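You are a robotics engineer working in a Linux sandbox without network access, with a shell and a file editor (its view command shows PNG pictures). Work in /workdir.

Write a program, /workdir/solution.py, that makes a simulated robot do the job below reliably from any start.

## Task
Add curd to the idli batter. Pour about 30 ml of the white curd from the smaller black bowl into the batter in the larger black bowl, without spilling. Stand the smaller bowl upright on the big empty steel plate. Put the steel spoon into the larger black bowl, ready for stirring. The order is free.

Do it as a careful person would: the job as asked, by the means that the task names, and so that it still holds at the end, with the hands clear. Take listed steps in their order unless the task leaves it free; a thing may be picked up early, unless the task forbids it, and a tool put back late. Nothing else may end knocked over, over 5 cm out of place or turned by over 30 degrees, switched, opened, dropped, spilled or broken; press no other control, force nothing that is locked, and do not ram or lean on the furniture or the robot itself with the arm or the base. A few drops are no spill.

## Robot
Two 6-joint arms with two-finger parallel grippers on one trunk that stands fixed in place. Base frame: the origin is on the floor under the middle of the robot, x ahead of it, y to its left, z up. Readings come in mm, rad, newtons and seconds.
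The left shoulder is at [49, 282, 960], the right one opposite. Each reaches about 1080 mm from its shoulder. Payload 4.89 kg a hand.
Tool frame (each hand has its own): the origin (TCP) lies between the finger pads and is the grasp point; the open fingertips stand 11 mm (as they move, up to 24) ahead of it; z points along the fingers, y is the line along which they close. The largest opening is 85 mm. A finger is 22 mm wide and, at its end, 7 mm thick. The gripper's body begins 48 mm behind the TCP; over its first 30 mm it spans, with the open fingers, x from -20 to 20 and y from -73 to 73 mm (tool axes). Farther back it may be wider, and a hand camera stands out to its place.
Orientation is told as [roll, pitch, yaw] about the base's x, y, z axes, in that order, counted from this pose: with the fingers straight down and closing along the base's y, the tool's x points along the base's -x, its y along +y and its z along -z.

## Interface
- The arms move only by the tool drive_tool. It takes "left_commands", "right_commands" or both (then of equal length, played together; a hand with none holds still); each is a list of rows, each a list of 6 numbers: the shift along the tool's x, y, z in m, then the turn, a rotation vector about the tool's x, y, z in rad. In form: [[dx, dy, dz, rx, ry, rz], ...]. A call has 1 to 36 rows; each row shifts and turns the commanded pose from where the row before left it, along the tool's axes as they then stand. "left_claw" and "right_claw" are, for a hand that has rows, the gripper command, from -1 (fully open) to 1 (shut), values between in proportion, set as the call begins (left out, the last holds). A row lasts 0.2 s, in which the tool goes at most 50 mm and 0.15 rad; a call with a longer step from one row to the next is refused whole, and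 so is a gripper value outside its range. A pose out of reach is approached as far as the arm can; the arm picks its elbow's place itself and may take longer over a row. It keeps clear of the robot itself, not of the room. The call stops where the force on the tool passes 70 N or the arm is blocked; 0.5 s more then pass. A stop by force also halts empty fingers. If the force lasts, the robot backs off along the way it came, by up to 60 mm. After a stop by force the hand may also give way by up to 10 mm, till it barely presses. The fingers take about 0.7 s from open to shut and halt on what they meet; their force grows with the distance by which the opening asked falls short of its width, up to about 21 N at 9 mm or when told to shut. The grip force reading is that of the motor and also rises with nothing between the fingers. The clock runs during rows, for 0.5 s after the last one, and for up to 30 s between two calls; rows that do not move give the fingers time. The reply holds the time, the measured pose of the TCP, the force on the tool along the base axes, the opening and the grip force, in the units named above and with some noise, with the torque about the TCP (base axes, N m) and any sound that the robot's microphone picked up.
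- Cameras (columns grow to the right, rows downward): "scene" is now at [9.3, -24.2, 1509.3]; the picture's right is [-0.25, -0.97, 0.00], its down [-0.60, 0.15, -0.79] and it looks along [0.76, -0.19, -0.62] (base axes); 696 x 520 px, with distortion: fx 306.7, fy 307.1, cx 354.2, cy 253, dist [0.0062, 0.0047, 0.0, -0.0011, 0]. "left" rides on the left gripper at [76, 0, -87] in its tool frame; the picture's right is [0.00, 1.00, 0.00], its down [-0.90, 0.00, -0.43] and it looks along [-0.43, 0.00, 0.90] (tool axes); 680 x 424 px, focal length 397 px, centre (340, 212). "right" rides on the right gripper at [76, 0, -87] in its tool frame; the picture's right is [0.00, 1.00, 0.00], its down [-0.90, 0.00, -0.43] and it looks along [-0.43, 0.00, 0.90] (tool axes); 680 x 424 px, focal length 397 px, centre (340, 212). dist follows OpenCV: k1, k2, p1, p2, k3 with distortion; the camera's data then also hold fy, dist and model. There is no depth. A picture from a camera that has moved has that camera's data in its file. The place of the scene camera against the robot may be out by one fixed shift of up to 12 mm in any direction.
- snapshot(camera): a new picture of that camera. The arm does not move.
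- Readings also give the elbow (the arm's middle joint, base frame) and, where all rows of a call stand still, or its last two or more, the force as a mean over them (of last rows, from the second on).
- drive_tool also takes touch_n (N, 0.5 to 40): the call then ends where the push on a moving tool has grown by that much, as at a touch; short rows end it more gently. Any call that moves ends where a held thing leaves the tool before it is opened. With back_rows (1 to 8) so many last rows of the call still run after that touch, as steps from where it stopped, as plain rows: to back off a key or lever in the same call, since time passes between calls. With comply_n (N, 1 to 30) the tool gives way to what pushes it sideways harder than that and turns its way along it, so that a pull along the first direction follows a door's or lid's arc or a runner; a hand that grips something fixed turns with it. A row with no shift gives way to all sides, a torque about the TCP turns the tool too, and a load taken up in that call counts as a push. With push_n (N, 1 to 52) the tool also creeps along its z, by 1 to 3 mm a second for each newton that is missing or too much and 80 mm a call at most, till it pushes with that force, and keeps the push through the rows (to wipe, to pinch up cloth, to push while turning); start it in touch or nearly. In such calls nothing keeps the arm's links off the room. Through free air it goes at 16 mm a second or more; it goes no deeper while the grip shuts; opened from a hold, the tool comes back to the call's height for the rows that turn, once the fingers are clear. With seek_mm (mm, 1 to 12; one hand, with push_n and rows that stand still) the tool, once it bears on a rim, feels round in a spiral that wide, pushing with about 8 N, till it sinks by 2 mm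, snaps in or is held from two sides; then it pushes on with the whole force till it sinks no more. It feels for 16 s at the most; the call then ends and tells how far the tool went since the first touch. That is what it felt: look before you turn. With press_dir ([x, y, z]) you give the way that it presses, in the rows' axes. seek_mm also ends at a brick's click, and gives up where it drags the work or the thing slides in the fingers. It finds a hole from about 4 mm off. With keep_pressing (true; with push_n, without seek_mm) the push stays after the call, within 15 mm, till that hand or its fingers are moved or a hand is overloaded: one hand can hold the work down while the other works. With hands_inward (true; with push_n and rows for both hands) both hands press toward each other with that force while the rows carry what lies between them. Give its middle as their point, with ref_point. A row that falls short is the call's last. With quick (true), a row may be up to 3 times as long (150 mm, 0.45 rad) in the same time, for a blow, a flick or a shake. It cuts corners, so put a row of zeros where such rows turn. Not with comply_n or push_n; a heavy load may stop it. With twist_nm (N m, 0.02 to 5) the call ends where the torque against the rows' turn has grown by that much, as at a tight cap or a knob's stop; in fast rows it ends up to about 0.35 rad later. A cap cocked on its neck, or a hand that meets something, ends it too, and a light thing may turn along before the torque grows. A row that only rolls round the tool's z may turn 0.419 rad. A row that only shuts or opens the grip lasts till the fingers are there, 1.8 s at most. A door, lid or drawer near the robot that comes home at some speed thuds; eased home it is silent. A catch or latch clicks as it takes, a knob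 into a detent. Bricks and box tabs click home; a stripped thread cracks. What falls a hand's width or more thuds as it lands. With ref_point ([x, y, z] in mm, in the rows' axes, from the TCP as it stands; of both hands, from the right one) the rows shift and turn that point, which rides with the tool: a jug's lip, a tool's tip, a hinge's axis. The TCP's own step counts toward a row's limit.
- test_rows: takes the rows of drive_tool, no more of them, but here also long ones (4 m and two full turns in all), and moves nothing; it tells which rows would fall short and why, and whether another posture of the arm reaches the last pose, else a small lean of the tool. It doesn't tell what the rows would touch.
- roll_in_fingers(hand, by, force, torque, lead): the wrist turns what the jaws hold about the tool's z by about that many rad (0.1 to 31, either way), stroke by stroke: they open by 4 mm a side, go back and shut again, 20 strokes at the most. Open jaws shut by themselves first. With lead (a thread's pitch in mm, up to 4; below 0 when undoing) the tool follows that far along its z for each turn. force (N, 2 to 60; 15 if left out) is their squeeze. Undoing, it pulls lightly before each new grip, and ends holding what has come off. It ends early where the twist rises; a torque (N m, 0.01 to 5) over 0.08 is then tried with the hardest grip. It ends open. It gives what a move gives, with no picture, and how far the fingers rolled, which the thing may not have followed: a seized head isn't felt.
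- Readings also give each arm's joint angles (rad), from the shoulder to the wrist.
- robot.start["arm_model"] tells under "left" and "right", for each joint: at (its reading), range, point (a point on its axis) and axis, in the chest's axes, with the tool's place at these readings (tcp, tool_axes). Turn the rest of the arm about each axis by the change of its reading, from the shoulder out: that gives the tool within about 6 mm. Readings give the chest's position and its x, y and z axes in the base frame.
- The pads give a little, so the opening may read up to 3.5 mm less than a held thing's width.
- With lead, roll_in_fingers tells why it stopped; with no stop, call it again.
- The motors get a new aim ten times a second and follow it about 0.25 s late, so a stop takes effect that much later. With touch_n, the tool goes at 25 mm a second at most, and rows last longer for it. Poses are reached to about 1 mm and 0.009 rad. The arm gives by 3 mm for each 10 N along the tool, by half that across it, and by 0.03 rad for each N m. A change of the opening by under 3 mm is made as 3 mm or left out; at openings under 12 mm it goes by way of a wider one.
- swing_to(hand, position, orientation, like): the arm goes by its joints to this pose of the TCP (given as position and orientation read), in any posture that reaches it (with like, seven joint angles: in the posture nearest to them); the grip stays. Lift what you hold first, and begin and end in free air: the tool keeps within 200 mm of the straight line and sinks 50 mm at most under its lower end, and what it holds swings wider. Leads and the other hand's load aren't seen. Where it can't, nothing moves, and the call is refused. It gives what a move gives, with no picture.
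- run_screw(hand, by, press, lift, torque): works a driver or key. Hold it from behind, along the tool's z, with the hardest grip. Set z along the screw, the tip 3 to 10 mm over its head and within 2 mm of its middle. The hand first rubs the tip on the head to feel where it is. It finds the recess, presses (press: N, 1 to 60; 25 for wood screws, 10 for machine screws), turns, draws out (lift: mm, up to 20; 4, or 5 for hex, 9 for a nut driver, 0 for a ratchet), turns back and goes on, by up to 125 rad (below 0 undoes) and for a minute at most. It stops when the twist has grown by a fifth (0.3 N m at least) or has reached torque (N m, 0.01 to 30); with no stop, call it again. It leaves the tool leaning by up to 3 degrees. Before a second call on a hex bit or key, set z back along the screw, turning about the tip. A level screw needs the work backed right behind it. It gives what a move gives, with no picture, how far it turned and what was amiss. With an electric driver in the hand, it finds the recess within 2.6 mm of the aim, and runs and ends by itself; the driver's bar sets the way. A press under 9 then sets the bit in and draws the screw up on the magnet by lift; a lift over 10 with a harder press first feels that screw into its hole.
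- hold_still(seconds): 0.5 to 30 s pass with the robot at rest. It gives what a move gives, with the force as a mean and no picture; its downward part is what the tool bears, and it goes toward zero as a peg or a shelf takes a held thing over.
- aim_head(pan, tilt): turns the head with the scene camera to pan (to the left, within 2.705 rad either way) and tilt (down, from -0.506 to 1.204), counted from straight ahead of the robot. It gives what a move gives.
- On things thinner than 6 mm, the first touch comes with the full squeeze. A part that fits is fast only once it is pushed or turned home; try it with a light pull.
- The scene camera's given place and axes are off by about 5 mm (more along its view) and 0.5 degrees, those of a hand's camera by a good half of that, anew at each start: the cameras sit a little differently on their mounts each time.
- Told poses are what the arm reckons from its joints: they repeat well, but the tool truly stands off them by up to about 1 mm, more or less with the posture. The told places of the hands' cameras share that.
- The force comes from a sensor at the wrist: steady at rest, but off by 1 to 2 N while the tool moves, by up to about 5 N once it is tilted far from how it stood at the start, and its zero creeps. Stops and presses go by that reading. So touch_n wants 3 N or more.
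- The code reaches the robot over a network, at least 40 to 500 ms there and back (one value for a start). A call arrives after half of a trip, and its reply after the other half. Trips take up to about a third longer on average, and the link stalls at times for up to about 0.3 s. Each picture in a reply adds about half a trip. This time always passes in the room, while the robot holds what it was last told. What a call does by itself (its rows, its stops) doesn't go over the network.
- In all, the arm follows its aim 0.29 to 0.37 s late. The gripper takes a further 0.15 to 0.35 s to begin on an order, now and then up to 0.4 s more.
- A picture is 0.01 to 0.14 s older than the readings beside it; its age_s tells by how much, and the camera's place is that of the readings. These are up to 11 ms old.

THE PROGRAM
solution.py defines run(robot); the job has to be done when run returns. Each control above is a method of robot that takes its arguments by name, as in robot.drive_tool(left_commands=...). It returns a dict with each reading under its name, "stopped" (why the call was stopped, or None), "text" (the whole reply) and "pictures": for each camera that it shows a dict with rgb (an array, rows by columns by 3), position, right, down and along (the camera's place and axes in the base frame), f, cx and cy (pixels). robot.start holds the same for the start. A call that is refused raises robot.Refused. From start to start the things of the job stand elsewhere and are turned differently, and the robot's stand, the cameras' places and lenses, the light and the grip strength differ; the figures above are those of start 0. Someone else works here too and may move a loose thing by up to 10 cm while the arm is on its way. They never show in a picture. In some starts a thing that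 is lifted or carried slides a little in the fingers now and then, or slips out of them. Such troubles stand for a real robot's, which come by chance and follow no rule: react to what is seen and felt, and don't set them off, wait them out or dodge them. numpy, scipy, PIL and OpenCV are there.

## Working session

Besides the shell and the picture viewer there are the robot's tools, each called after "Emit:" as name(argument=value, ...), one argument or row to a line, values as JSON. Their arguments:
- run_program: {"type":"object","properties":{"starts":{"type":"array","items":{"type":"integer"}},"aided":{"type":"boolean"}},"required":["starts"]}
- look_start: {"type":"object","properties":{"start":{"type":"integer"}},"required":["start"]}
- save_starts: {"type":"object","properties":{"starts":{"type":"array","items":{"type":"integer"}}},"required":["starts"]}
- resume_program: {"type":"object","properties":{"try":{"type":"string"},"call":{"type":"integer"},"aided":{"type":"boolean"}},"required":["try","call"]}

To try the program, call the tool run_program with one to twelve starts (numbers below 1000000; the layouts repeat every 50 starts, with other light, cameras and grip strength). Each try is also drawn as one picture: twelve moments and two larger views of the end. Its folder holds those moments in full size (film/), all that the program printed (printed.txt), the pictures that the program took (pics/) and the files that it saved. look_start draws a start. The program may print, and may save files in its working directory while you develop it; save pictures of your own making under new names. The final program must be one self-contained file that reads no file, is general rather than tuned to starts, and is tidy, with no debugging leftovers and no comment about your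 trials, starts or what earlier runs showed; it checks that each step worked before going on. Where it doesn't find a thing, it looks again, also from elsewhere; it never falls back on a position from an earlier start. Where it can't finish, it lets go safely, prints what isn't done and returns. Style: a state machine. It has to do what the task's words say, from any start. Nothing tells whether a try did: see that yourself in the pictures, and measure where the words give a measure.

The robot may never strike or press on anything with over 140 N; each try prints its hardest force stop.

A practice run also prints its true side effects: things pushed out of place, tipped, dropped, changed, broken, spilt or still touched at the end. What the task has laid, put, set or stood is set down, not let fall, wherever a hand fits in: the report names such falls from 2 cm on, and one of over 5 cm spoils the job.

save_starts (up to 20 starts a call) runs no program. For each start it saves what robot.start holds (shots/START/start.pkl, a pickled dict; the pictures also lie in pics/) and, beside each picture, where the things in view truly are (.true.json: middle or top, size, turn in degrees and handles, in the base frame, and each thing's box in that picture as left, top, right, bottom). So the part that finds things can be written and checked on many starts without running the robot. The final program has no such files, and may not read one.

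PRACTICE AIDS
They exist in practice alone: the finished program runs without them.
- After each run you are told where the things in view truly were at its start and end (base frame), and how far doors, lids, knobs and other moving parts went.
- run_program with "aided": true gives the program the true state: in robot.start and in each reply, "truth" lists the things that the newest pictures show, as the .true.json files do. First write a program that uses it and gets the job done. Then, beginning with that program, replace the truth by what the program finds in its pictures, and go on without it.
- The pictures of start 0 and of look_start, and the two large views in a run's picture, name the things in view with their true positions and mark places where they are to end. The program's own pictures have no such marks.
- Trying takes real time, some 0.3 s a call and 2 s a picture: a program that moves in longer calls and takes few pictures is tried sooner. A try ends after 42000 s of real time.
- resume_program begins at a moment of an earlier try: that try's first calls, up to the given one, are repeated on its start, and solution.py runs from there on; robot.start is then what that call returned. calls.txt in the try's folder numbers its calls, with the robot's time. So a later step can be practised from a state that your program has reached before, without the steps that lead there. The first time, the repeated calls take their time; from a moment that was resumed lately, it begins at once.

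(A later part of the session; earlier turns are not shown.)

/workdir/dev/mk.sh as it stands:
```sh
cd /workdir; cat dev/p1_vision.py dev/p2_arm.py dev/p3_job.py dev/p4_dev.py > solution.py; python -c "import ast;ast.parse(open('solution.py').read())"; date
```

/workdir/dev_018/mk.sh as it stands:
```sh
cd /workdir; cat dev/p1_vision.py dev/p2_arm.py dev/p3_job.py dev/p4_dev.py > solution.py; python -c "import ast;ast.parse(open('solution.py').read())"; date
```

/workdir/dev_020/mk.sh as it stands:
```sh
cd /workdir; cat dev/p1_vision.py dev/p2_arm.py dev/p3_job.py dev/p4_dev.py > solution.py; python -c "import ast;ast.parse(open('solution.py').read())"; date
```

```bash
cd /workdir && sh dev/mk.sh && wc -l dev/p*.py solution.py && cat dev/p1_vision.py
```

```text
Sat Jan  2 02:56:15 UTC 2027
   571 dev/p1_vision.py
   213 dev/p2_arm.py
   635 dev/p3_job.py
    44 dev/p4_dev.py
    18 dev/p5_stage.py
    21 dev/prof.py
  1463 solution.py
  2965 total
"""Add curd to the idli batter.

The left hand does the job and its camera does all the seeing; the right hand is parked.
The small bowl is pinched by its wall and tilted step by step over the large one, while the
rise of the batter's level gauges what has been poured. The small bowl is then stood on the
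steel plate, and the spoon is laid into the batter with its handle on the rim.

Lengths are in mm and angles in rad, in the base frame unless said otherwise.
"""
import copy
import itertools
from collections import Counter
from dataclasses import dataclass, replace

import cv2
import numpy as np
from scipy import ndimage
from scipy.spatial.transform import Rotation

UP = np.array([0.0, 0.0, 1.0])
FINGERS_DOWN = np.diag([-1.0, 1.0, -1.0])
DEG = np.pi / 180

TIP = 24.0                      # the nearly shut fingertips stand so far ahead of the TCP
WALL = 2.6                      # thickness of a bowl's wall
SQUARENESS = 2.8                # exponent of the bowls' superelliptic plan
AREA_FACTOR = 3.476             # area of that plan over its half width squared
EDGE_BIAS = 0.35                # px by which blur moves an edge toward its dark side
PLATE_RADIUS, PLATE_HEIGHT = 123.0, 23.0
SPOON_OUTLINE = np.array([(-66, 3), (-59, 5), (-35, 5.1), (-10, 4.4), (12, 3.7), (30, 6),
                          (34, 9.8), (40, 12.5), (48, 13.5), (56, 12), (62, 8.5), (66, 2)])
SPOON_HEIGHT = 4.0
BOARD_GUESS = 870.0             # rough height of the board; the camera measures it

LEAST_AMOUNT, MOST_AMOUNT = 24.0, 40.0      # ml that pass as about 30
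POUR_AIMS = (30.0, 30.0, 35.0)  # ml in all that the first pour and each further one aim at
# Curd stops flowing with so many ml left in the small bowl at these tilts (degrees).
THICK_KEEPS = np.array([(42, 95.0), (50, 78.0), (54.5, 70.0), (58, 64.0), (64, 56.0), (72, 47.5), (82, 39.0)])
RUNNY_KEEPS = np.array([(33, 80.0), (38.5, 63.5), (41, 57.0), (48, 41.0), (55.5, 27.5)])
TEST_TILT, STEEPEST = 30 * DEG, 82 * DEG
RUNNY_SLANT = 16 * DEG          # at the test tilt, only runny curd lies more slanted in its bowl
BULGE = 5.5                     # ml that a thick heap holds beyond the plane through its edge
POUR_GAP = 14.0                 # between the small bowl's underside and the large bowl's rim
LOOK_LIFT = 20.0
WALL_GAP, HANDLE_GAP = 19.0, 24.0   # openings of the fingers for the bowl's wall and the spoon's handle
GRIP_DEPTHS = (14.0, 22.0)      # of the fingertips on the bowl's wall, as the curd allows
SAFE_DEPTH, LEAST_DEPTH = 12.0, 8.0     # with less, the grip is renewed before a carry, and before a pour
BACK_OFF = 45.0
HANDLE_PLACES = (-14.0, -5.0, -23.0)    # for the grip along the spoon, in the order tried
SPOON_PAST_MIDDLE, SPOON_TIP_HEIGHT, SPOON_OVER_RIM = 12.0, 7.0, 15.0
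CARRY, SPOON_CARRY, CLEAR_HAND, CLEAR_WRIST = 78.0, 64.0, 120.0, 205.0      # heights over the board
LEAST_ELBOW = 0.15              # bend that keeps some reach in hand
MOST_VISITS = 7

PARKING = (340.0, -480.0, 1250.0)
FAR_BOARD, NEAR_BOARD, PLATE_SIDE = (800, 190), (610, 150), (620, -170)
WHOLE_BOARD = [(600, 100), (780, 200), (620, -200), (800, -50), (560, 280), (880, 250), (500, -50)]

POUR = "pouring about 30 ml of curd into the batter"
STAND = "standing the small bowl on the steel plate"
MEASURE = "making sure of the amount poured"
LAY = "putting the spoon into the large bowl"


def log(*words):
    print(*(np.round(w, 2) if isinstance(w, (float, np.ndarray, np.floating)) else w for w in words))


# ---------------------------------------------------------------- geometry

def turn(vector):
    """The rotation matrix of a rotation vector."""
    return cv2.Rodrigues(np.asarray(vector, float))[0]


def turn_vector(matrix):
    return Rotation.from_matrix(matrix).as_rotvec()


def heading(angle):
    return np.array([np.cos(angle), np.sin(angle), 0.0])


def bearing(vector):
    return np.arctan2(vector[1], vector[0])


def wrap(angle, period=2 * np.pi):
    return (angle + period / 2) % period - period / 2


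def apart(a, b):
    """Horizontal distance between two points."""
    return float(np.hypot(a[0] - b[0], a[1] - b[1]))


@dataclass(frozen=True)
class Pose:
    p: np.ndarray
    R: np.ndarray

    def __call__(self, points):
        return np.asarray(points) @ self.R.T + self.p

    def __matmul__(self, other):
        return Pose(self(other.p), self.R @ other.R)

    def inverse(self):
        return Pose(-self.R.T @ self.p, self.R.T)

    def shifted(self, shift):
        return Pose(self.p + shift, self.R)

    def toward(self, other, part):
        """The pose that lies this part of the way to the other."""
        return Pose(self.p + part * (other.p - self.p),
                    turn(part * turn_vector(other.R @ self.R.T)) @ self.R)


def upright(point, yaw):
    return Pose(np.asarray(point, float), turn(UP * yaw))


def finger_parts(opening):
    """Corner points of the two fingers and of their links, in the tool frame."""
    half = opening / 2
    tip = TIP - 13 * (opening / 85) ** 2
    finger = [(11, half, tip), (11, half + 7, tip), (12, half + 14, tip - 11), (12, half + 14, tip - 40), (12, half, tip - 40)]
    link = [(14, half, tip - 40), (14, half + 17, tip - 40), (18, half + 24, tip - 48), (20, 0.6 * half + 46, -48), (20, half, -48)]
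    return [np.array([(sx * x, sy * y, z) for x, y, z in part for sx in (-1, 1)]) for part in (finger, link) for sy in (-1, 1)]


# ---------------------------------------------------------------- pictures

class View:
    """One picture of the hand camera, with its pose and the parts that the hand hides."""

    def __init__(self, picture, camera, tool, opening):
        self.camera, self.tool = camera, tool
        self.f = picture["f"]
        self.centre = np.array([picture["cx"], picture["cy"]]) - 0.5
        self.rgb = np.asarray(picture["rgb"], np.float32) / 255
        self.grey = self.rgb.mean(2)
        self.light = self.grey ** 1.6
        self.bright = np.percentile(self.grey, 85)
        self.free = np.zeros(self.grey.shape, np.uint8)
        self.free[3:-3, 3:-3] = 1
        for part in finger_parts(opening):
            self.free = self.without(tool(part), 5).free

    def project(self, points):
        local = (np.asarray(points) - self.camera.p) @ self.camera.R
        return self.centre + self.f * local[..., :2] / np.maximum(local[..., 2:], 1.0)

    def without(self, points, margin):
        """This view with the hull of some points hidden, and a margin of so many px around it."""
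        view = copy.copy(self)
        view.free = self.free.copy()
        hull = cv2.convexHull(self.project(points).clip(-9000, 9000).round().astype(np.int32))
        cv2.fillConvexPoly(view.free, hull, 0)
        cv2.polylines(view.free, [hull], True, 0, 2 * margin)
        return view

    def sample(self, image, pixels, order=1):
        return ndimage.map_coordinates(image, [pixels[..., 1], pixels[..., 0]], order=order)

    def sees(self, pixels):
        return self.sample(self.free, pixels, 0) > 0

    def from_above(self, image, centre, reach, step):
        """The image redrawn on the level plane through centre: rows run along y, columns along x."""
        ticks = np.arange(-reach, reach + step / 2, step)
        x, y = np.meshgrid(ticks, ticks)
        points = centre + np.stack([x, y, np.zeros_like(x)], -1)
        pixels = self.project(points).astype(np.float32)
        shrink = step * self.f / np.linalg.norm(centre - self.camera.p)
        smooth = cv2.GaussianBlur(image, (0, 0), max(0.5, 0.45 * shrink))
        return cv2.remap(smooth, pixels, None, cv2.INTER_LINEAR), self.sees(pixels), points


def sum_along(maps, points, normals, step):
    """For each place of the maps, the mean edge evidence along an outline laid around it."""
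    reach = int(np.abs(points).max() / step) + 2
    size = maps[0].shape
    padded = [cv2.copyMakeBorder(one, reach, reach, reach, reach, cv2.BORDER_CONSTANT) for one in maps]
    total = np.zeros(size, np.float32)
    layers = np.round(normals / np.pi * len(maps)).astype(int) % len(maps)
    for (column, row), layer in zip(np.round(points / step).astype(int) + reach, layers):
        total += padded[layer][row:row + size[0], column:column + size[1]]
    return total / len(points)


# ---------------------------------------------------------------- bowls

ROUND = np.linspace(0, 2 * np.pi, 120, endpoint=False)
CIRCLE = np.stack([np.cos(ROUND), np.sin(ROUND)], 1)
PLAN = np.pad(CIRCLE / np.linalg.norm(CIRCLE, SQUARENESS, axis=1, keepdims=True), ((0, 0), (0, 1)))
ALONG_PLAN = np.roll(PLAN, -1, 0) - np.roll(PLAN, 1, 0)


def plan_radius(points):
    return (abs(points[..., 0]) ** SQUARENESS + abs(points[..., 1]) ** SQUARENESS) ** (1 / SQUARENESS)


@dataclass(frozen=True)
class Shape:
    """A rounded square bowl with a conical wall. Its frame lies in the middle of its foot."""
    name: str
    rim: float          # half width of the rim's centre line
    rim_height: float
    slope: float        # half width that the wall gains with each mm of height
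    foot: float         # half width of the foot

    def inside(self, height):
        return self.rim - WALL / 2 * np.hypot(1, self.slope) + self.slope * (height - self.rim_height)

    def body(self):
        """Points on the outside."""
        knee = 0.28 * self.rim_height
        rings = [(self.rim + WALL / 2, self.rim_height + WALL / 2),
                 (self.inside(knee) + WALL, knee), (self.foot, 0.0)]
        return np.concatenate([PLAN[::5] * half + UP * height for half, height in rings])

    def millilitres(self, low, high):
        a, b = self.inside(low), self.inside(high)
        return AREA_FACTOR * (a * a + a * b + b * b) / 3 * (high - low) / 1000


SMALL = Shape("small black bowl", 43.7, 42.75, 0.41, 22.0)
LARGE = Shape("large black bowl", 54.7, 49.7, 0.447, 28.0)


@dataclass(frozen=True)
class Bowl:
    shape: Shape
    pose: Pose
    level: float = None     # height of a level content over the foot; None if it lies uneven
    rim_found: int = 0      # outline points that the picture confirmed
    level_found: int = 0
    match: float = 0.0      # their share of those in sight
    black: float = 0.0      # share of the rim in sight that shows black

    @property
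    def yaw(self):
        return bearing(self.pose.R[:, 0])


def bowl_edges(view, bowl):
    """The edges that a bowl should show, in three runs: the rim's outside, the rim's inside where
    it hides the content, and the content's shore. Gives their pixels, their normals (from dark
    to bright) and which of them are in sight."""
    shape = bowl.shape
    eye = bowl.pose.inverse()(view.camera.p)
    level = bowl.level if bowl.level is not None else shape.rim_height - 6
    line = PLAN * shape.rim + UP * shape.rim_height
    shore = PLAN * shape.inside(level) + UP * level
    aside = np.cross(line - eye, ALONG_PLAN)
    aside *= WALL / 2 / np.linalg.norm(aside, axis=1, keepdims=True)

    def seen_at(points, height):
        return plan_radius(eye + (points - eye) * ((height - eye[2]) / (points[:, 2:] - eye[2])))

    under = PLAN * (shape.rim - 11 * shape.slope) + UP * (shape.rim_height - 10)
    even = bowl.level is not None
    in_sight = np.concatenate([seen_at(under, shape.rim_height) < shape.rim - 1.0,
                               seen_at(line - aside, level) < shape.inside(level) + (-2.0 if even else 1.0),
                               (seen_at(shore, shape.rim_height) < shape.rim - 3.0) & even])
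    points = np.concatenate([line + aside, line - aside, shore])
    pixels = view.project(bowl.pose(points))
    tangents = view.project(bowl.pose(points + np.tile(ALONG_PLAN, (3, 1)))) - pixels
    normals = np.stack([-tangents[:, 1], tangents[:, 0]], 1)
    normals /= np.linalg.norm(normals, axis=1, keepdims=True)
    normals[len(PLAN):] *= -1
    return pixels - EDGE_BIAS * normals, normals, in_sight


def nearest_edges(view, pixels, normals, reach):
    """Along each normal, the steepest rise of brightness within reach px. Gives how far off it
    lies, whether it is a clear one, and whether that stretch of the picture is free."""
    steps = np.arange(-reach - 2, reach + 2.01, 0.25)
    path = pixels[:, None] + normals[:, None] * steps[:, None]
    profile = view.sample(view.light, path)
    rise = 4 * ndimage.gaussian_filter1d(profile, 3, axis=1, order=1)
    best = rise[:, 8:-8].argmax(1) + 8
    rows = np.arange(len(best))
    before, peak, after = (rise[rows, best + k] for k in (-1, 0, 1))
    offset = steps[best] + 0.125 * ((before - after) / np.minimum(before - 2 * peak + after, -1e-9)).clip(-1, 1)
    dark, bright = profile[rows, best - 8], profile[rows, best + 8]
    clear = (peak >= before) & (peak >= after) & (peak > 0.02) & (bright > 1.8 * dark)
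    return offset, clear, view.sees(path[:, ::4]).all(1)


def fit_bowl(view, vary, spread, reaches):
    """Fits the bowl vary(x) to the picture's edges, from x = 0; spread tells how far each x may be off."""
    spread = np.asarray(spread, float)
    x = np.zeros(len(spread))
    for reach in reaches:
        pixels, normals, in_sight = bowl_edges(view, vary(x))
        offset, clear, free = nearest_edges(view, pixels, normals, reach)
        use = in_sight & clear & free
        slopes = np.stack([((bowl_edges(view, vary(x + 0.01 * step))[0] - pixels) * normals).sum(1)[use] / 0.01
                           for step in np.diag(spread)], 1)
        change = np.zeros(len(x))
        for scale in (reach, reach / 3, reach / 6, reach / 6):
            weight = 1 / (1 + ((offset[use] - slopes @ change) / scale) ** 2) / max(scale, 1.0) ** 2
            change = np.linalg.solve(slopes.T * weight @ slopes + np.eye(len(x)),
                                     slopes.T * weight @ offset[use] - x / spread)
        x += change * spread
    bowl = vary(x)
    pixels, normals, in_sight = bowl_edges(view, bowl)
    offset, clear, free = nearest_edges(view, pixels, normals, 2)
    found = (in_sight & clear & free & (abs(offset) < 1.0)).reshape(3, -1)
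    rim = view.project(bowl.pose(PLAN * (bowl.shape.rim - 0.3) + UP * bowl.shape.rim_height))
    black = view.sample(view.grey, rim[view.sees(rim)]) < 0.5 * view.bright
    return replace(bowl, rim_found=int(found[:2].sum()), level_found=int(found[2].sum()),
                   match=found.sum() / max((in_sight & free).sum(), 1), black=black.sum() / max(black.size, 1))


def edge_count(view, bowl):
    """How many of a bowl's outline points lie on sharp edges of the picture."""
    pixels, normals, in_sight = bowl_edges(view, bowl)
    offset, clear, free = nearest_edges(view, pixels, normals, 3)
    return np.exp(-(offset / 1.5) ** 2)[in_sight & clear & free].sum()


def edge_score(view, bowl):
    """How well the picture's dark-to-bright edges agree, roughly, with a bowl's."""
    pixels, normals, in_sight = bowl_edges(view, bowl)
    width = 2.5 * view.f / np.linalg.norm(bowl.pose.p - view.camera.p)
    dark, bright = (view.sample(view.grey, pixels + side * width * normals) for side in (-1, 1))
    return ((bright - dark) / (bright + dark + 0.1)).clip(-0.4, 0.4)[in_sight & view.sees(pixels)].sum()


def fit_standing_bowl(view, guess, reaches=(6, 4, 2, 2), height_spread=6.0):
    def vary(x):
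        level = None if guess.level is None else guess.level + x[4]
        return Bowl(guess.shape, upright(guess.pose.p + x[:3], guess.yaw + x[3]), level)
    return fit_bowl(view, vary, (8, 8, height_spread, 0.2, 5), reaches)


def ringed_patches(view, shape, around, reach):
    """The likeliest places for a bowl: where a bright patch lies in a dark ring of its size."""
    step = 3.0
    grey, free, points = view.from_above(view.grey, around + UP * (shape.rim_height - 5), reach + 70, step)
    darkest = cv2.erode(grey, np.ones((5, 5), np.uint8))
    in_sight = sum_along([free.astype(np.float32)], shape.rim * CIRCLE, ROUND, step)
    ring = sum_along([darkest * free], shape.rim * CIRCLE, ROUND, step) / np.maximum(in_sight, 0.01)
    width = (int(0.8 * shape.rim / step),) * 2
    patch = cv2.blur(grey * free, width) / np.maximum(cv2.blur(free.astype(np.float32), width), 0.5)
    score = (patch - ring) / (patch + ring + 0.2) * (in_sight > 0.4)
    score[np.linalg.norm(points[..., :2] - around[:2], axis=-1) > reach] = 0
    peaks = np.argwhere((score == ndimage.maximum_filter(score, 11)) & (score > 0.2))
    return [points[tuple(peak)][:2] for peak in sorted(peaks, key=lambda peak: -score[tuple(peak)])[:4]]


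def find_bowl(view, shape, around, reach, even=True):
    """The best match for a bowl of this shape standing within reach of a point, or None."""
    found = []
    level = shape.rim_height - 15 if even else None
    for middle in ringed_patches(view, shape, around, reach):
        guess = Bowl(shape, upright([*middle, around[2]], 0.0), level)
        for ticks, yaws in (((-10, -5, 0, 5, 10), (0, 0.39, 0.79, 1.18)), ((-2.5, 0, 2.5), (-0.15, 0, 0.15))):
            guess = max((replace(guess, pose=upright(guess.pose.p + (dx, dy, 0), guess.yaw + yaw))
                         for dx, dy, yaw in itertools.product(ticks, ticks, yaws)),
                        key=lambda bowl: edge_score(view, bowl))
        scale = view.f / np.linalg.norm(guess.pose.p - view.camera.p)
        bowl = fit_standing_bowl(view, guess, (max(3, round(5 * scale)), max(3, round(3 * scale)), 2, 2))
        if stands_out(bowl) and abs(bowl.pose.p[2] - around[2]) < 20:
            found.append(bowl)
    return max(found, key=lambda bowl: bowl.rim_found + bowl.level_found, default=None)


def stands_out(bowl):
    if bowl.level is None:
        return bowl.rim_found >= 45 and bowl.black > 0.7
    return (bowl.rim_found >= 28 and bowl.level_found >= 35 and bowl.match > 0.6
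            and 10 < bowl.level < bowl.shape.rim_height - 2)


def confirm_bowl(view, bowl, height_spread=1.0, least_found=20):
    """The bowl as the picture shows it, perhaps in part only, if it stands about as given; or None."""
    seen = fit_standing_bowl(view, bowl, (12, 7, 4, 2, 2), height_spread)
    log("confirm", bowl.shape.name[:5], seen.pose.p - bowl.pose.p, seen.level, seen.rim_found, seen.level_found, seen.match, seen.black)
    there = seen.rim_found + seen.level_found >= least_found and seen.black > 0.6 and apart(seen.pose.p, bowl.pose.p) < 8
    return seen if there else None


def follow_held_bowl(view, held, level):
    """The small bowl's pose in the tool frame, after any slide between the pads; None if it doesn't show."""
    tips = UP * (TIP - 6)

    def fit(way, slide):
        def vary(x):
            spin = turn(x[3:6])
            return Bowl(SMALL, view.tool @ Pose(tips - spin @ tips + x[:3] + way * (slide + x[6]), spin) @ held, level)
        return fit_bowl(view, vary, (0.5, 0.4, 0.5, 0.01, 0.005, 0.004, 4.0), (7, 4, 2, 2))

    ways = [np.array([np.sin(angle), 0.0, np.cos(angle)]) for angle in (0.0, 0.4, 0.8)]
    steepest_first = sorted(ways, key=lambda way: view.tool.R[2] @ way)
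    fits = [fit(way, slide) for way in steepest_first for slide in (0, 3, 6, 9, 12, 15)]
    counts = np.array([edge_count(view, bowl) for bowl in fits])
    log("follow", counts.astype(int))
    if counts.max() < 10:
        return None
    return view.tool.inverse() @ fits[np.argmax(counts > 0.85 * counts.max())].pose


# ---------------------------------------------------------------- the curd

def bottom_height(radius):
    """How high the small bowl's inside lies at this half width."""
    return np.maximum(WALL, (radius - SMALL.inside(0)) / SMALL.slope)


@dataclass(frozen=True)
class Surface:
    """The curd's surface, as a plane in the small bowl's frame."""
    middle: float
    rise: np.ndarray

    def height(self, points):
        return self.middle + points[..., :2] @ self.rise

    @property
    def slant(self):
        return np.arctan(np.linalg.norm(self.rise))

    @property
    def heaped(self):
        return self.slant > RUNNY_SLANT

    @property
    def millilitres(self):
        grid = np.stack(np.meshgrid(*[np.arange(-44.0, 45.0)] * 2), -1)
        depth = np.minimum(self.height(grid), SMALL.rim_height + WALL / 2) - bottom_height(plan_radius(grid))
        return depth.clip(0).sum() / 1000


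def inner_wall(view, bowl):
    """Points on the small bowl's inside, in its frame, along rays from the rim to the middle.
    Also gives which of them are in sight, and which of those show black rather than curd."""
    radii = np.arange(SMALL.inside(SMALL.rim_height - 2), 0, -0.12)
    points = PLAN[:, None] * radii[:, None] + UP * bottom_height(radii)[:, None]
    eye = bowl.pose.inverse()(view.camera.p)
    at_rim = eye + (points - eye) * (SMALL.rim_height - eye[2]) / (points[..., 2:] - eye[2])
    pixels = view.project(bowl.pose(points))
    in_sight = (plan_radius(at_rim) < SMALL.rim - 3) & view.sees(pixels)
    grey = view.sample(view.grey, pixels)
    black, white = np.percentile(grey[in_sight], (2, 85)) if in_sight.any() else (0.0, 0.0)
    return points, in_sight, in_sight & (grey < min(black + 0.36 * (white - black), 0.65 * white))


def has_run(view, bowl, level, corner):
    """Whether curd of this level has run far up the tilted bowl's wall toward a corner."""
    points, in_sight, bare = inner_wall(view, bowl)
    slants = np.arctan2(points[..., 2] - level, points @ heading(corner))
    band = in_sight & (abs(slants - RUNNY_SLANT) < 4 * DEG)
    log("band", band.sum(), bare[band].sum())
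    return bare[band].sum() <= 0.6 * band.sum()


def curd_surface(view, bowl):
    """The plane through the line where the white curd meets the small bowl's black inside, or None."""
    points, in_sight, bare = inner_wall(view, bowl)
    first = np.minimum(bare.shape[1] - bare[:, ::-1].argmax(1), bare.shape[1] - 1)
    rays = np.arange(len(PLAN))
    shore = points[rays, first][bare.any(1) & (in_sight & ~bare)[rays, first]]
    if len(shore) < 15:
        return None
    terms, weight = np.column_stack([np.ones(len(shore)), shore[:, :2]]), np.ones(len(shore))
    for scale in (6, 3, 1.5, 1.5, 1.5, 1.5):
        plane = np.linalg.solve(terms.T * weight @ terms + np.diag([0, 1, 1]), terms.T * weight @ shore[:, 2])
        weight = 1 / (1 + ((shore[:, 2] - terms @ plane) / scale) ** 2)
    log("surface", len(shore), weight.mean(), plane[0], np.arctan(plane[1:]) / DEG)
    return Surface(plane[0], plane[1:]) if weight.mean() > 0.4 else None


# ---------------------------------------------------------------- plate and spoon

def edge_maps(image, free, directions, full):
    """For each direction, how clearly (0 to 1) an edge runs across it at each place of a colour image."""
    logged = np.log(image + 0.08)
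    gx, gy = (cv2.Sobel(logged, cv2.CV_32F, *order, scale=0.125) for order in ((1, 0), (0, 1)))
    xx, xy, yy = ((a * b).mean(2) for a, b in ((gx, gx), (gx, gy), (gy, gy)))
    strength = np.sqrt(xx + yy)
    angle = 0.5 * np.arctan2(2 * xy, xx - yy)
    clear = (strength / full).clip(0, 1) * cv2.erode(free.astype(np.uint8), np.ones((3, 3), np.uint8))
    return [(clear * np.cos(angle - direction) ** 8).astype(np.float32) for direction in directions], clear


DIRECTIONS = np.arange(12) * np.pi / 12


def find_plate(view, around, reach, least_seen=0.45):
    """The middle of the big steel plate's foot within reach of a point on the board, or None."""
    step = 2.0
    image, free, points = view.from_above(view.rgb, around + UP * PLATE_HEIGHT, reach + PLATE_RADIUS + 9, step)
    maps, _ = edge_maps(image, free, DIRECTIONS, 0.04)
    maps = [cv2.dilate(one, np.ones((2, 2), np.uint8)) for one in maps]
    in_sight = sum_along([free.astype(np.float32)], PLATE_RADIUS * CIRCLE, ROUND, step)
    along = np.max([sum_along(maps, (PLATE_RADIUS + more) * CIRCLE, ROUND, step) for more in (-2, 0, 2)], 0)
    across = sum_along(maps, PLATE_RADIUS * CIRCLE, ROUND + np.pi / 2, step)
    coloured = ((image.max(2) - image.min(2)) > 0.4 * image.max(2) + 0.05) & free
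    filled = cv2.blur(coloured.astype(np.float32), (int(PLATE_RADIUS * 1.3 / step),) * 2)
    score = (along - across) / np.maximum(in_sight, least_seen) - filled
    score[np.linalg.norm(points[..., :2] - around[:2], axis=-1) > reach] = 0
    best = np.unravel_index(score.argmax(), score.shape)
    log("plate", score[best], in_sight[best])
    return points[best] - UP * PLATE_HEIGHT if score[best] > 0.72 else None


def spoon_outline(grow=0.0):
    """Points along the spoon's outline (x toward its head) and the directions of their normals."""
    corners = np.concatenate([SPOON_OUTLINE, SPOON_OUTLINE[::-1] * [1, -1], SPOON_OUTLINE[:1]])
    lengths = np.linalg.norm(np.diff(corners, axis=0), axis=1) * np.where(corners[1:, 0] + corners[:-1, 0] > 60, 2, 1)
    marks = np.concatenate([[0], lengths.cumsum()])
    at = np.linspace(0, marks[-1], 80, endpoint=False)
    points = np.stack([np.interp(at, marks, corners[:, k]) for k in (0, 1)], 1)
    tangents = np.roll(points, -1, 0) - np.roll(points, 1, 0)
    normals = np.arctan2(tangents[:, 0], -tangents[:, 1])
    return points + grow * np.stack([np.cos(normals), np.sin(normals)], 1), normals


def match_outline(view, middle, reach, step, yaws, part=slice(None), least_seen=1.0, loneliness=0.6):
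    """The best score and pose for a part of the spoon's outline within reach of a point, at that
    point's height. Loneliness is the weight of having nothing but bare board around it."""
    image, free, points = view.from_above(view.rgb, middle, reach + 80, step)
    maps, clear = edge_maps(image, free, DIRECTIONS, 0.035 * step ** 0.5)
    if step > 1:
        maps = [cv2.dilate(one, np.ones((2, 2), np.uint8)) for one in maps]
    busy = np.where(free, np.maximum(clear, image.mean(2) < 0.4 * view.bright), 0.5 * least_seen).astype(np.float32)
    outside = np.linalg.norm(points[..., :2] - middle[:2], axis=-1) > reach
    outline, normals = (one[part] for one in spoon_outline())
    margin = spoon_outline(11.0)[0][part][::2]
    best = (-np.inf, None)
    for yaw in yaws:
        spin = turn(UP * yaw)[:2, :2].T
        score = sum_along(maps, outline @ spin, normals + yaw, step)
        if least_seen < 1:
            score /= np.maximum(sum_along([free.astype(np.float32)], outline @ spin, normals, step), least_seen)
        score -= loneliness * sum_along([busy], margin @ spin, normals[::2], step)
        score[outside] = -1
        place = np.unravel_index(score.argmax(), score.shape)
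        if score[place] > best[0]:
            best = (score[place], upright(points[place], yaw))
    return best


def confirm_spoon(view, spoon, least_seen):
    """The bettered pose of the spoon if it lies on the board about as given, or None."""
    yaws = bearing(spoon.R[:, 0]) + np.arange(-4, 4.1, 0.5) * DEG
    score, seen = match_outline(view, spoon.p + UP * SPOON_HEIGHT, 6, 0.8, yaws, least_seen=least_seen)
    log("spoon", score, seen.p - spoon.p)
    return seen.shifted(-UP * SPOON_HEIGHT) if score > 0.45 else None


def find_spoon(view, around, reach):
    """The pose of the steel spoon (x toward its head) lying within reach of a point, or None."""
    _, rough = match_outline(view, around + UP * SPOON_HEIGHT, reach, 2.0, np.arange(0, 360, 4) * DEG)
    return confirm_spoon(view, rough.shifted(-UP * SPOON_HEIGHT), 1.0)


def spoon_dips(view, bowl, way):
    """Whether the spoon's handle runs out over the large bowl's rim near the bearing way, with its head under the batter."""
    along = spoon_outline()[0][:, 0]
    yaws = way + np.pi + np.arange(-24, 24.1, 1.5) * DEG
    over_rim = bowl.pose.p + UP * (LARGE.rim_height + 6)
    handle, _ = match_outline(view, over_rim + heading(way) * 35, 24, 0.8, yaws, (-60 < along) & (along < -5), loneliness=0)
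    head, seen = match_outline(view, over_rim + heading(way) * 75, 30, 0.8, yaws, along > 28, loneliness=0)
    log("handle", handle, "head", head, seen.p - over_rim)
    return handle > 0.72 and head < 0.63
```

```bash
cd /workdir && cat dev/p2_arm.py dev/p4_dev.py
```

```text
# ---------------------------------------------------------------- the arm

class Trouble(Exception):
    """A step went wrong in a way that the state machine may get over."""


class Arm:
    """One arm: its kinematics, its moves and its last readings."""

    def __init__(self, robot, side):
        self.robot, self.side = robot, side
        model = robot.start["arm_model"][side]
        chest = Pose(np.array(robot.start["chest position"]), np.array(robot.start["chest axes"]).T)
        self.real = np.linalg.norm(model["axis"], axis=1) > 0.5
        axes = np.array(model["axis"])[self.real] @ chest.R.T
        self.axes = axes / np.linalg.norm(axes, axis=1, keepdims=True)
        self.points = chest(np.array(model["point"])[self.real])
        self.rest = np.array(model["at"])[self.real]
        self.limits = np.array(model["range"])[self.real]
        self.limits[2, 0] = max(self.limits[2, 0], LEAST_ELBOW)
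        self.rest_tool = chest @ Pose(np.array(model["tcp"]), np.array(model["tool_axes"]).T)
        self.lowest_wrist = -np.inf
        self.read(robot.start)

    def read(self, reply):
        def own(name):
            return np.array(reply[f"{self.side}_{name}"], float)
        self.tool = Pose(own("position"), Rotation.from_euler("xyz", own("orientation")).as_matrix() @ FINGERS_DOWN)
        self.joints = own("joint angles")[self.real]
        self.opening = float(own("gripper_width"))
        self.force = own("contact_force")
        self.time = reply["t"]

    def forward(self, joints):
        """The tool's pose, and a point and the axis of each joint."""
        link = Pose(np.zeros(3), np.eye(3))
        points, axes = [], []
        for axis, point, angle in zip(self.axes, self.points, joints - self.rest):
            points.append(link(point))
            axes.append(link.R @ axis)
            spin = turn(axis * angle)
            link = link @ Pose(point - spin @ point, spin)
        return link @ self.rest_tool, np.array(points), np.array(axes)

    def solve(self, pose, joints):
        """Joint angles for a pose, found from the given ones, and the wrist's height; or None."""
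        for _ in range(25):
            tool, points, axes = self.forward(joints)
            error = np.concatenate([(pose.p - tool.p) / 300, cv2.Rodrigues(pose.R @ tool.R.T)[0].ravel()])
            if np.abs(error).max() < 2e-3:
                return joints, points[3:5, 2].min()
            jacobian = np.vstack([np.cross(axes, tool.p - points).T / 300, axes.T])
            change = jacobian.T @ np.linalg.solve(jacobian @ jacobian.T + 1e-3 * np.eye(6), error)
            joints = joints + change * min(1.0, 0.5 / max(np.abs(change).max(), 1e-9))
        return None

    def strain(self, poses, joints=None, slack=0.0):
        """How near a run of poses comes to the arm's limits, from 0 (easy) to inf (beyond them).
        It starts from the given joints or, without any, as suits the first pose."""
        worst = 0.0
        for pose in poses:
            found = self.solve(pose, self.rest if joints is None else joints)
            if found is None:
                return np.inf
            if joints is None:
                found[0][5] = wrap(found[0][5])
            joints, wrist = found
            spare = np.minimum(joints - self.limits[:, 0], self.limits[:, 1] - joints)
            spare = min(spare.min() - 0.12, abs(np.sin(joints[4])) - 0.3, (wrist - self.lowest_wrist) / 80)
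            if spare < -slack:
                return np.inf
            worst = max(worst, 1 - spare / 0.45)
        return worst

    def drive(self, rows, **options):
        """Plays rows; returns why they were stopped, or None."""
        for first in range(0, len(rows), 36):
            reply = self.robot.drive_tool(**{f"{self.side}_commands": rows[first:first + 36]}, **options)
            self.read(reply)
            if reply["stopped"]:
                log("stopped:", reply["stopped"][:70])
                return reply["stopped"]
        return None

    def rows(self, legs, step, angle, ease=True):
        """Rows along the legs, each a list of poses; the tool slows down at the end of each leg."""
        rows, here = [], self.tool
        for leg in legs:
            poses = [here, *leg]
            marks = np.cumsum([0] + [max(np.linalg.norm(b.p - a.p) / step,
                                         np.linalg.norm(turn_vector(b.R @ a.R.T)) / angle, 1e-6)
                                     for a, b in zip(poses, poses[1:])])
            count = int(np.ceil(marks[-1])) + (2 if ease and marks[-1] > 0.4 else 0)
            speeds = np.minimum(np.minimum(np.arange(1, count + 1), np.arange(count, 0, -1)), 3 if ease else 1)
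            for mark in speeds.cumsum() / speeds.sum() * marks[-1]:
                k = min(np.searchsorted(marks, mark), len(poses) - 1)
                there = poses[k - 1].toward(poses[k], (mark - marks[k - 1]) / (marks[k] - marks[k - 1]))
                change = here.inverse() @ there
                rows.append([*(change.p / 1000).tolist(), *turn_vector(change.R).tolist()])
                here = there
        return rows

    def move(self, *legs, step=40.0, angle=0.12, opening=None):
        """Goes through free air along the legs and checks that it got there."""
        options = {} if opening is None else {f"{self.side}_claw": 1 - opening / 42.5}
        stopped = self.drive(self.rows(legs, step, angle), **options)
        miss = self.tool.inverse() @ legs[-1][-1]
        if stopped or np.linalg.norm(miss.p) > 6 or np.linalg.norm(turn_vector(miss.R)) > 0.05:
            raise Trouble(f"the {self.side} hand did not get where it should ({stopped or 'it fell short'})")

    def feel(self, goal, step, force=4.0):
        """Goes slowly toward a pose; returns whether a touch ended the move."""
        return self.drive(self.rows([[goal]], step, 0.05, ease=False), touch_n=force) is not None

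    def grip(self, opening):
        self.drive([[0.0] * 6], **{f"{self.side}_claw": 1 - opening / 42.5})

    def wait(self, seconds):
        self.read(self.robot.hold_still(seconds=seconds))

    def route(self, goal, height, load=None):
        """Legs that take the tool (or its load, given in the tool frame) up to a height, across and
        down to the goal, turning about the vertical and bending inward as the arm needs; or None."""
        load = load or Pose(np.zeros(3), np.eye(3))
        start, end = self.tool @ load, goal @ load
        first, last = (pose.shifted(UP * max(0.0, height - pose.p[2])) for pose in (start, end))
        *_, z, w = Rotation.from_matrix(last.R @ first.R.T).as_quat()
        short = wrap(2 * np.arctan2(z, w))
        spins = (short, short - np.copysign(2 * np.pi, short))
        for spin, inward, lead in itertools.product(spins, (0, 80, 160), (1.0, 0.4, 2.5)):
            unspun = Pose(last.p, turn(-UP * spin) @ last.R)
            across = [Pose(first.toward(last, part ** (1 / lead)).p - (inward * np.sin(np.pi * part), 0, 0),
                           turn(UP * spin * part) @ first.toward(unspun, part).R)
                      for part in np.linspace(0, 1, 8 + int(4 * abs(spin)))[1:]]
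            legs = [[pose @ load.inverse() for pose in leg] for leg in ([first], across, [end])]
            if self.strain(itertools.chain(*legs[1:]), self.joints, slack=0.07) < np.inf:
                return legs
        return None

    def travel(self, goal, height, load=None, **options):
        legs = self.route(goal, height, load)
        if legs is None:
            raise Trouble("no way leads to the next pose")
        self.move(*legs, **options)


# ---------------------------------------------------------------- the hand camera

def told_camera(picture):
    axes = np.stack([picture["right"], picture["down"], picture["along"]], 1)
    return Pose(np.array(picture["position"], float), Rotation.from_matrix(axes).as_matrix())


class Eye:
    """The hand camera. From the bowls that it sees from several sides it learns how it truly
    sits on its mount and how high the board is."""

    def __init__(self, robot, arm):
        self.robot, self.arm = robot, arm
        self.mount = arm.tool.inverse() @ told_camera(robot.start["pictures"][arm.side])
        self.error = Pose(np.zeros(3), np.eye(3))
        self.board = BOARD_GUESS
        self.stands, self.sightings = [], []
        self.first_valid = 0        # the stands before this one have been left since

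    def look(self):
        picture = self.robot.snapshot(camera=self.arm.side)["pictures"][self.arm.side]
        told = told_camera(picture)
        return View(picture, told @ self.error, told @ self.mount.inverse(), self.arm.opening)

    def look_at(self, target, distance, yaw, opening=85, slanted=False):
        """Looks at a point, as steeply as the arm can unless slanted, and with the hand near this yaw; or gives None."""
        pitches = (-0.25, -0.45) if slanted else (0.35, 0.15, -0.05, -0.25, -0.45)
        for pitch, aside in itertools.product(pitches, (0.0, 0.5, -0.5, 1.0, -1.0, 1.5, -1.5)):
            R = turn(UP * (yaw + aside)) @ turn([0, pitch, 0]) @ FINGERS_DOWN
            pose = Pose(target - R @ self.mount([0, 0, distance]), R)
            if self.arm.strain([pose]) < 0.7:
                legs = self.arm.route(pose, self.board + CLEAR_HAND)
                if legs:
                    self.arm.move(*legs, opening=opening)
                    return self.look()
        return None

    def forget_stands(self):
        self.first_valid = len(self.stands)

    def learn(self, view, bowl):
        """Takes in a sighting of a bowl that stands on the board; returns it with its place bettered."""
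        stand = next((k for k, place in enumerate(self.stands)
                      if k >= self.first_valid and apart(place, bowl.pose.p) < 12), len(self.stands))
        if stand == len(self.stands):
            self.stands.append(bowl.pose.p)
        self.sightings.append((stand, view.tool @ self.mount, view.camera.inverse()(bowl.pose.p)))
        count = 7 + 2 * len(self.stands)    # the mount's shift and turn, the board's height, the stands
        rows = [np.eye(7, count) / np.array([2.5, 2.5, 4.5, 0.005, 0.005, 0.005, 15.0])[:, None]]
        wanted = [rows[0][:, 6] * BOARD_GUESS]
        for k, told, local in self.sightings:
            row = np.zeros((3, count))
            row[:, :3], row[:, 3:6] = told.R, told.R @ np.cross(np.eye(3), local).T
            row[0, 7 + 2 * k] = row[1, 8 + 2 * k] = row[2, 6] = -1
            distance = np.linalg.norm(local)
            ray = told.R @ local / distance
            along = np.outer(ray, ray)
            weight = (np.eye(3) - along) / 0.5 + along / (0.5 + (distance / 230) ** 2)
            rows.append(weight @ row)
            wanted.append(-weight @ told(local))
        x = np.linalg.lstsq(np.vstack(rows), np.concatenate(wanted), rcond=None)[0]
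        self.error, self.board = Pose(x[:3], turn(x[3:6])), x[6]
        self.stands = [np.array([*place, self.board]) for place in x[7:].reshape(-1, 2)]
        log("learn", bowl.shape.name[:5], self.stands[stand], "level", bowl.level, bowl.rim_found, bowl.level_found, bowl.black)
        return replace(bowl, pose=upright(self.stands[stand], bowl.yaw))


import builtins, pickle
def truth(eye, name="small black bowl"):
    t = next((t for t in getattr(eye, "truth", None) or [] if t["name"] == name), None)
    return t and (t["centre"], t["tilt"])
_records = []
def _look(self):
    reply = self.robot.snapshot(camera=self.arm.side); self.truth = reply.get("truth")
    picture = reply["pictures"][self.arm.side]
    told = told_camera(picture)
    return View(picture, told @ self.error, told @ self.mount.inverse(), self.arm.opening)
Eye.look = _look
def peek(job):
    job.eye.look()
    return truth(job.eye)
_file = open("log.txt", "w")
def log(*words):
    builtins.print(*(np.round(w, 2) if isinstance(w, (float, np.ndarray, np.floating)) else w for w in words), file=_file, flush=True)
    if any(k in str(words[0]) for k in ("POUR", "TOP", "curd", "SLID")) and not str(words[0]).endswith("]"):
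        builtins.print(*(np.round(w, 2) if isinstance(w, (float, np.ndarray, np.floating)) else w for w in words))
def print(*words):
    builtins.print(*words); builtins.print("!!", *words, file=_file, flush=True)
_watch = Job.watch_bowl
def watch_bowl(self):
    before, d0 = self.held, self.depth()
    view = _watch(self)
    t = truth(self.eye)
    off = t and (view.tool.inverse()(np.array(t[0])) - self.held(UP * 22))
    log("   true off", off, t and t[1], "of", self.present_tilt() / DEG)
    if d0 - self.depth() > 2 or (t and abs(off[2]) > 3):
        log("SLID", d0, self.depth(), off)
    _records.append(dict(camera=(view.camera.p, view.camera.R), tool=(view.tool.p, view.tool.R), before=(before.p, before.R), after=(self.held.p, self.held.R), truth=t, pinch=self.pinch, level=None if self.stirred else self.small.level, opening=self.arm.opening))
    pickle.dump(_records, open("held.pkl", "wb"))
    return view
Job.watch_bowl = watch_bowl
_locate = Job.locate_bowl
def locate_bowl(self, shape, last, yaw):
    bowl, view = _locate(self, shape, last, yaw)
    if bowl and shape == LARGE:
        self.first_level = getattr(self, "first_level", bowl.level)
        if self.stirred and self.handle_way is None: log("TOP VIEW ml", LARGE.millilitres(self.first_level, bowl.level))
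    return bowl, view
Job.locate_bowl = locate_bowl
```

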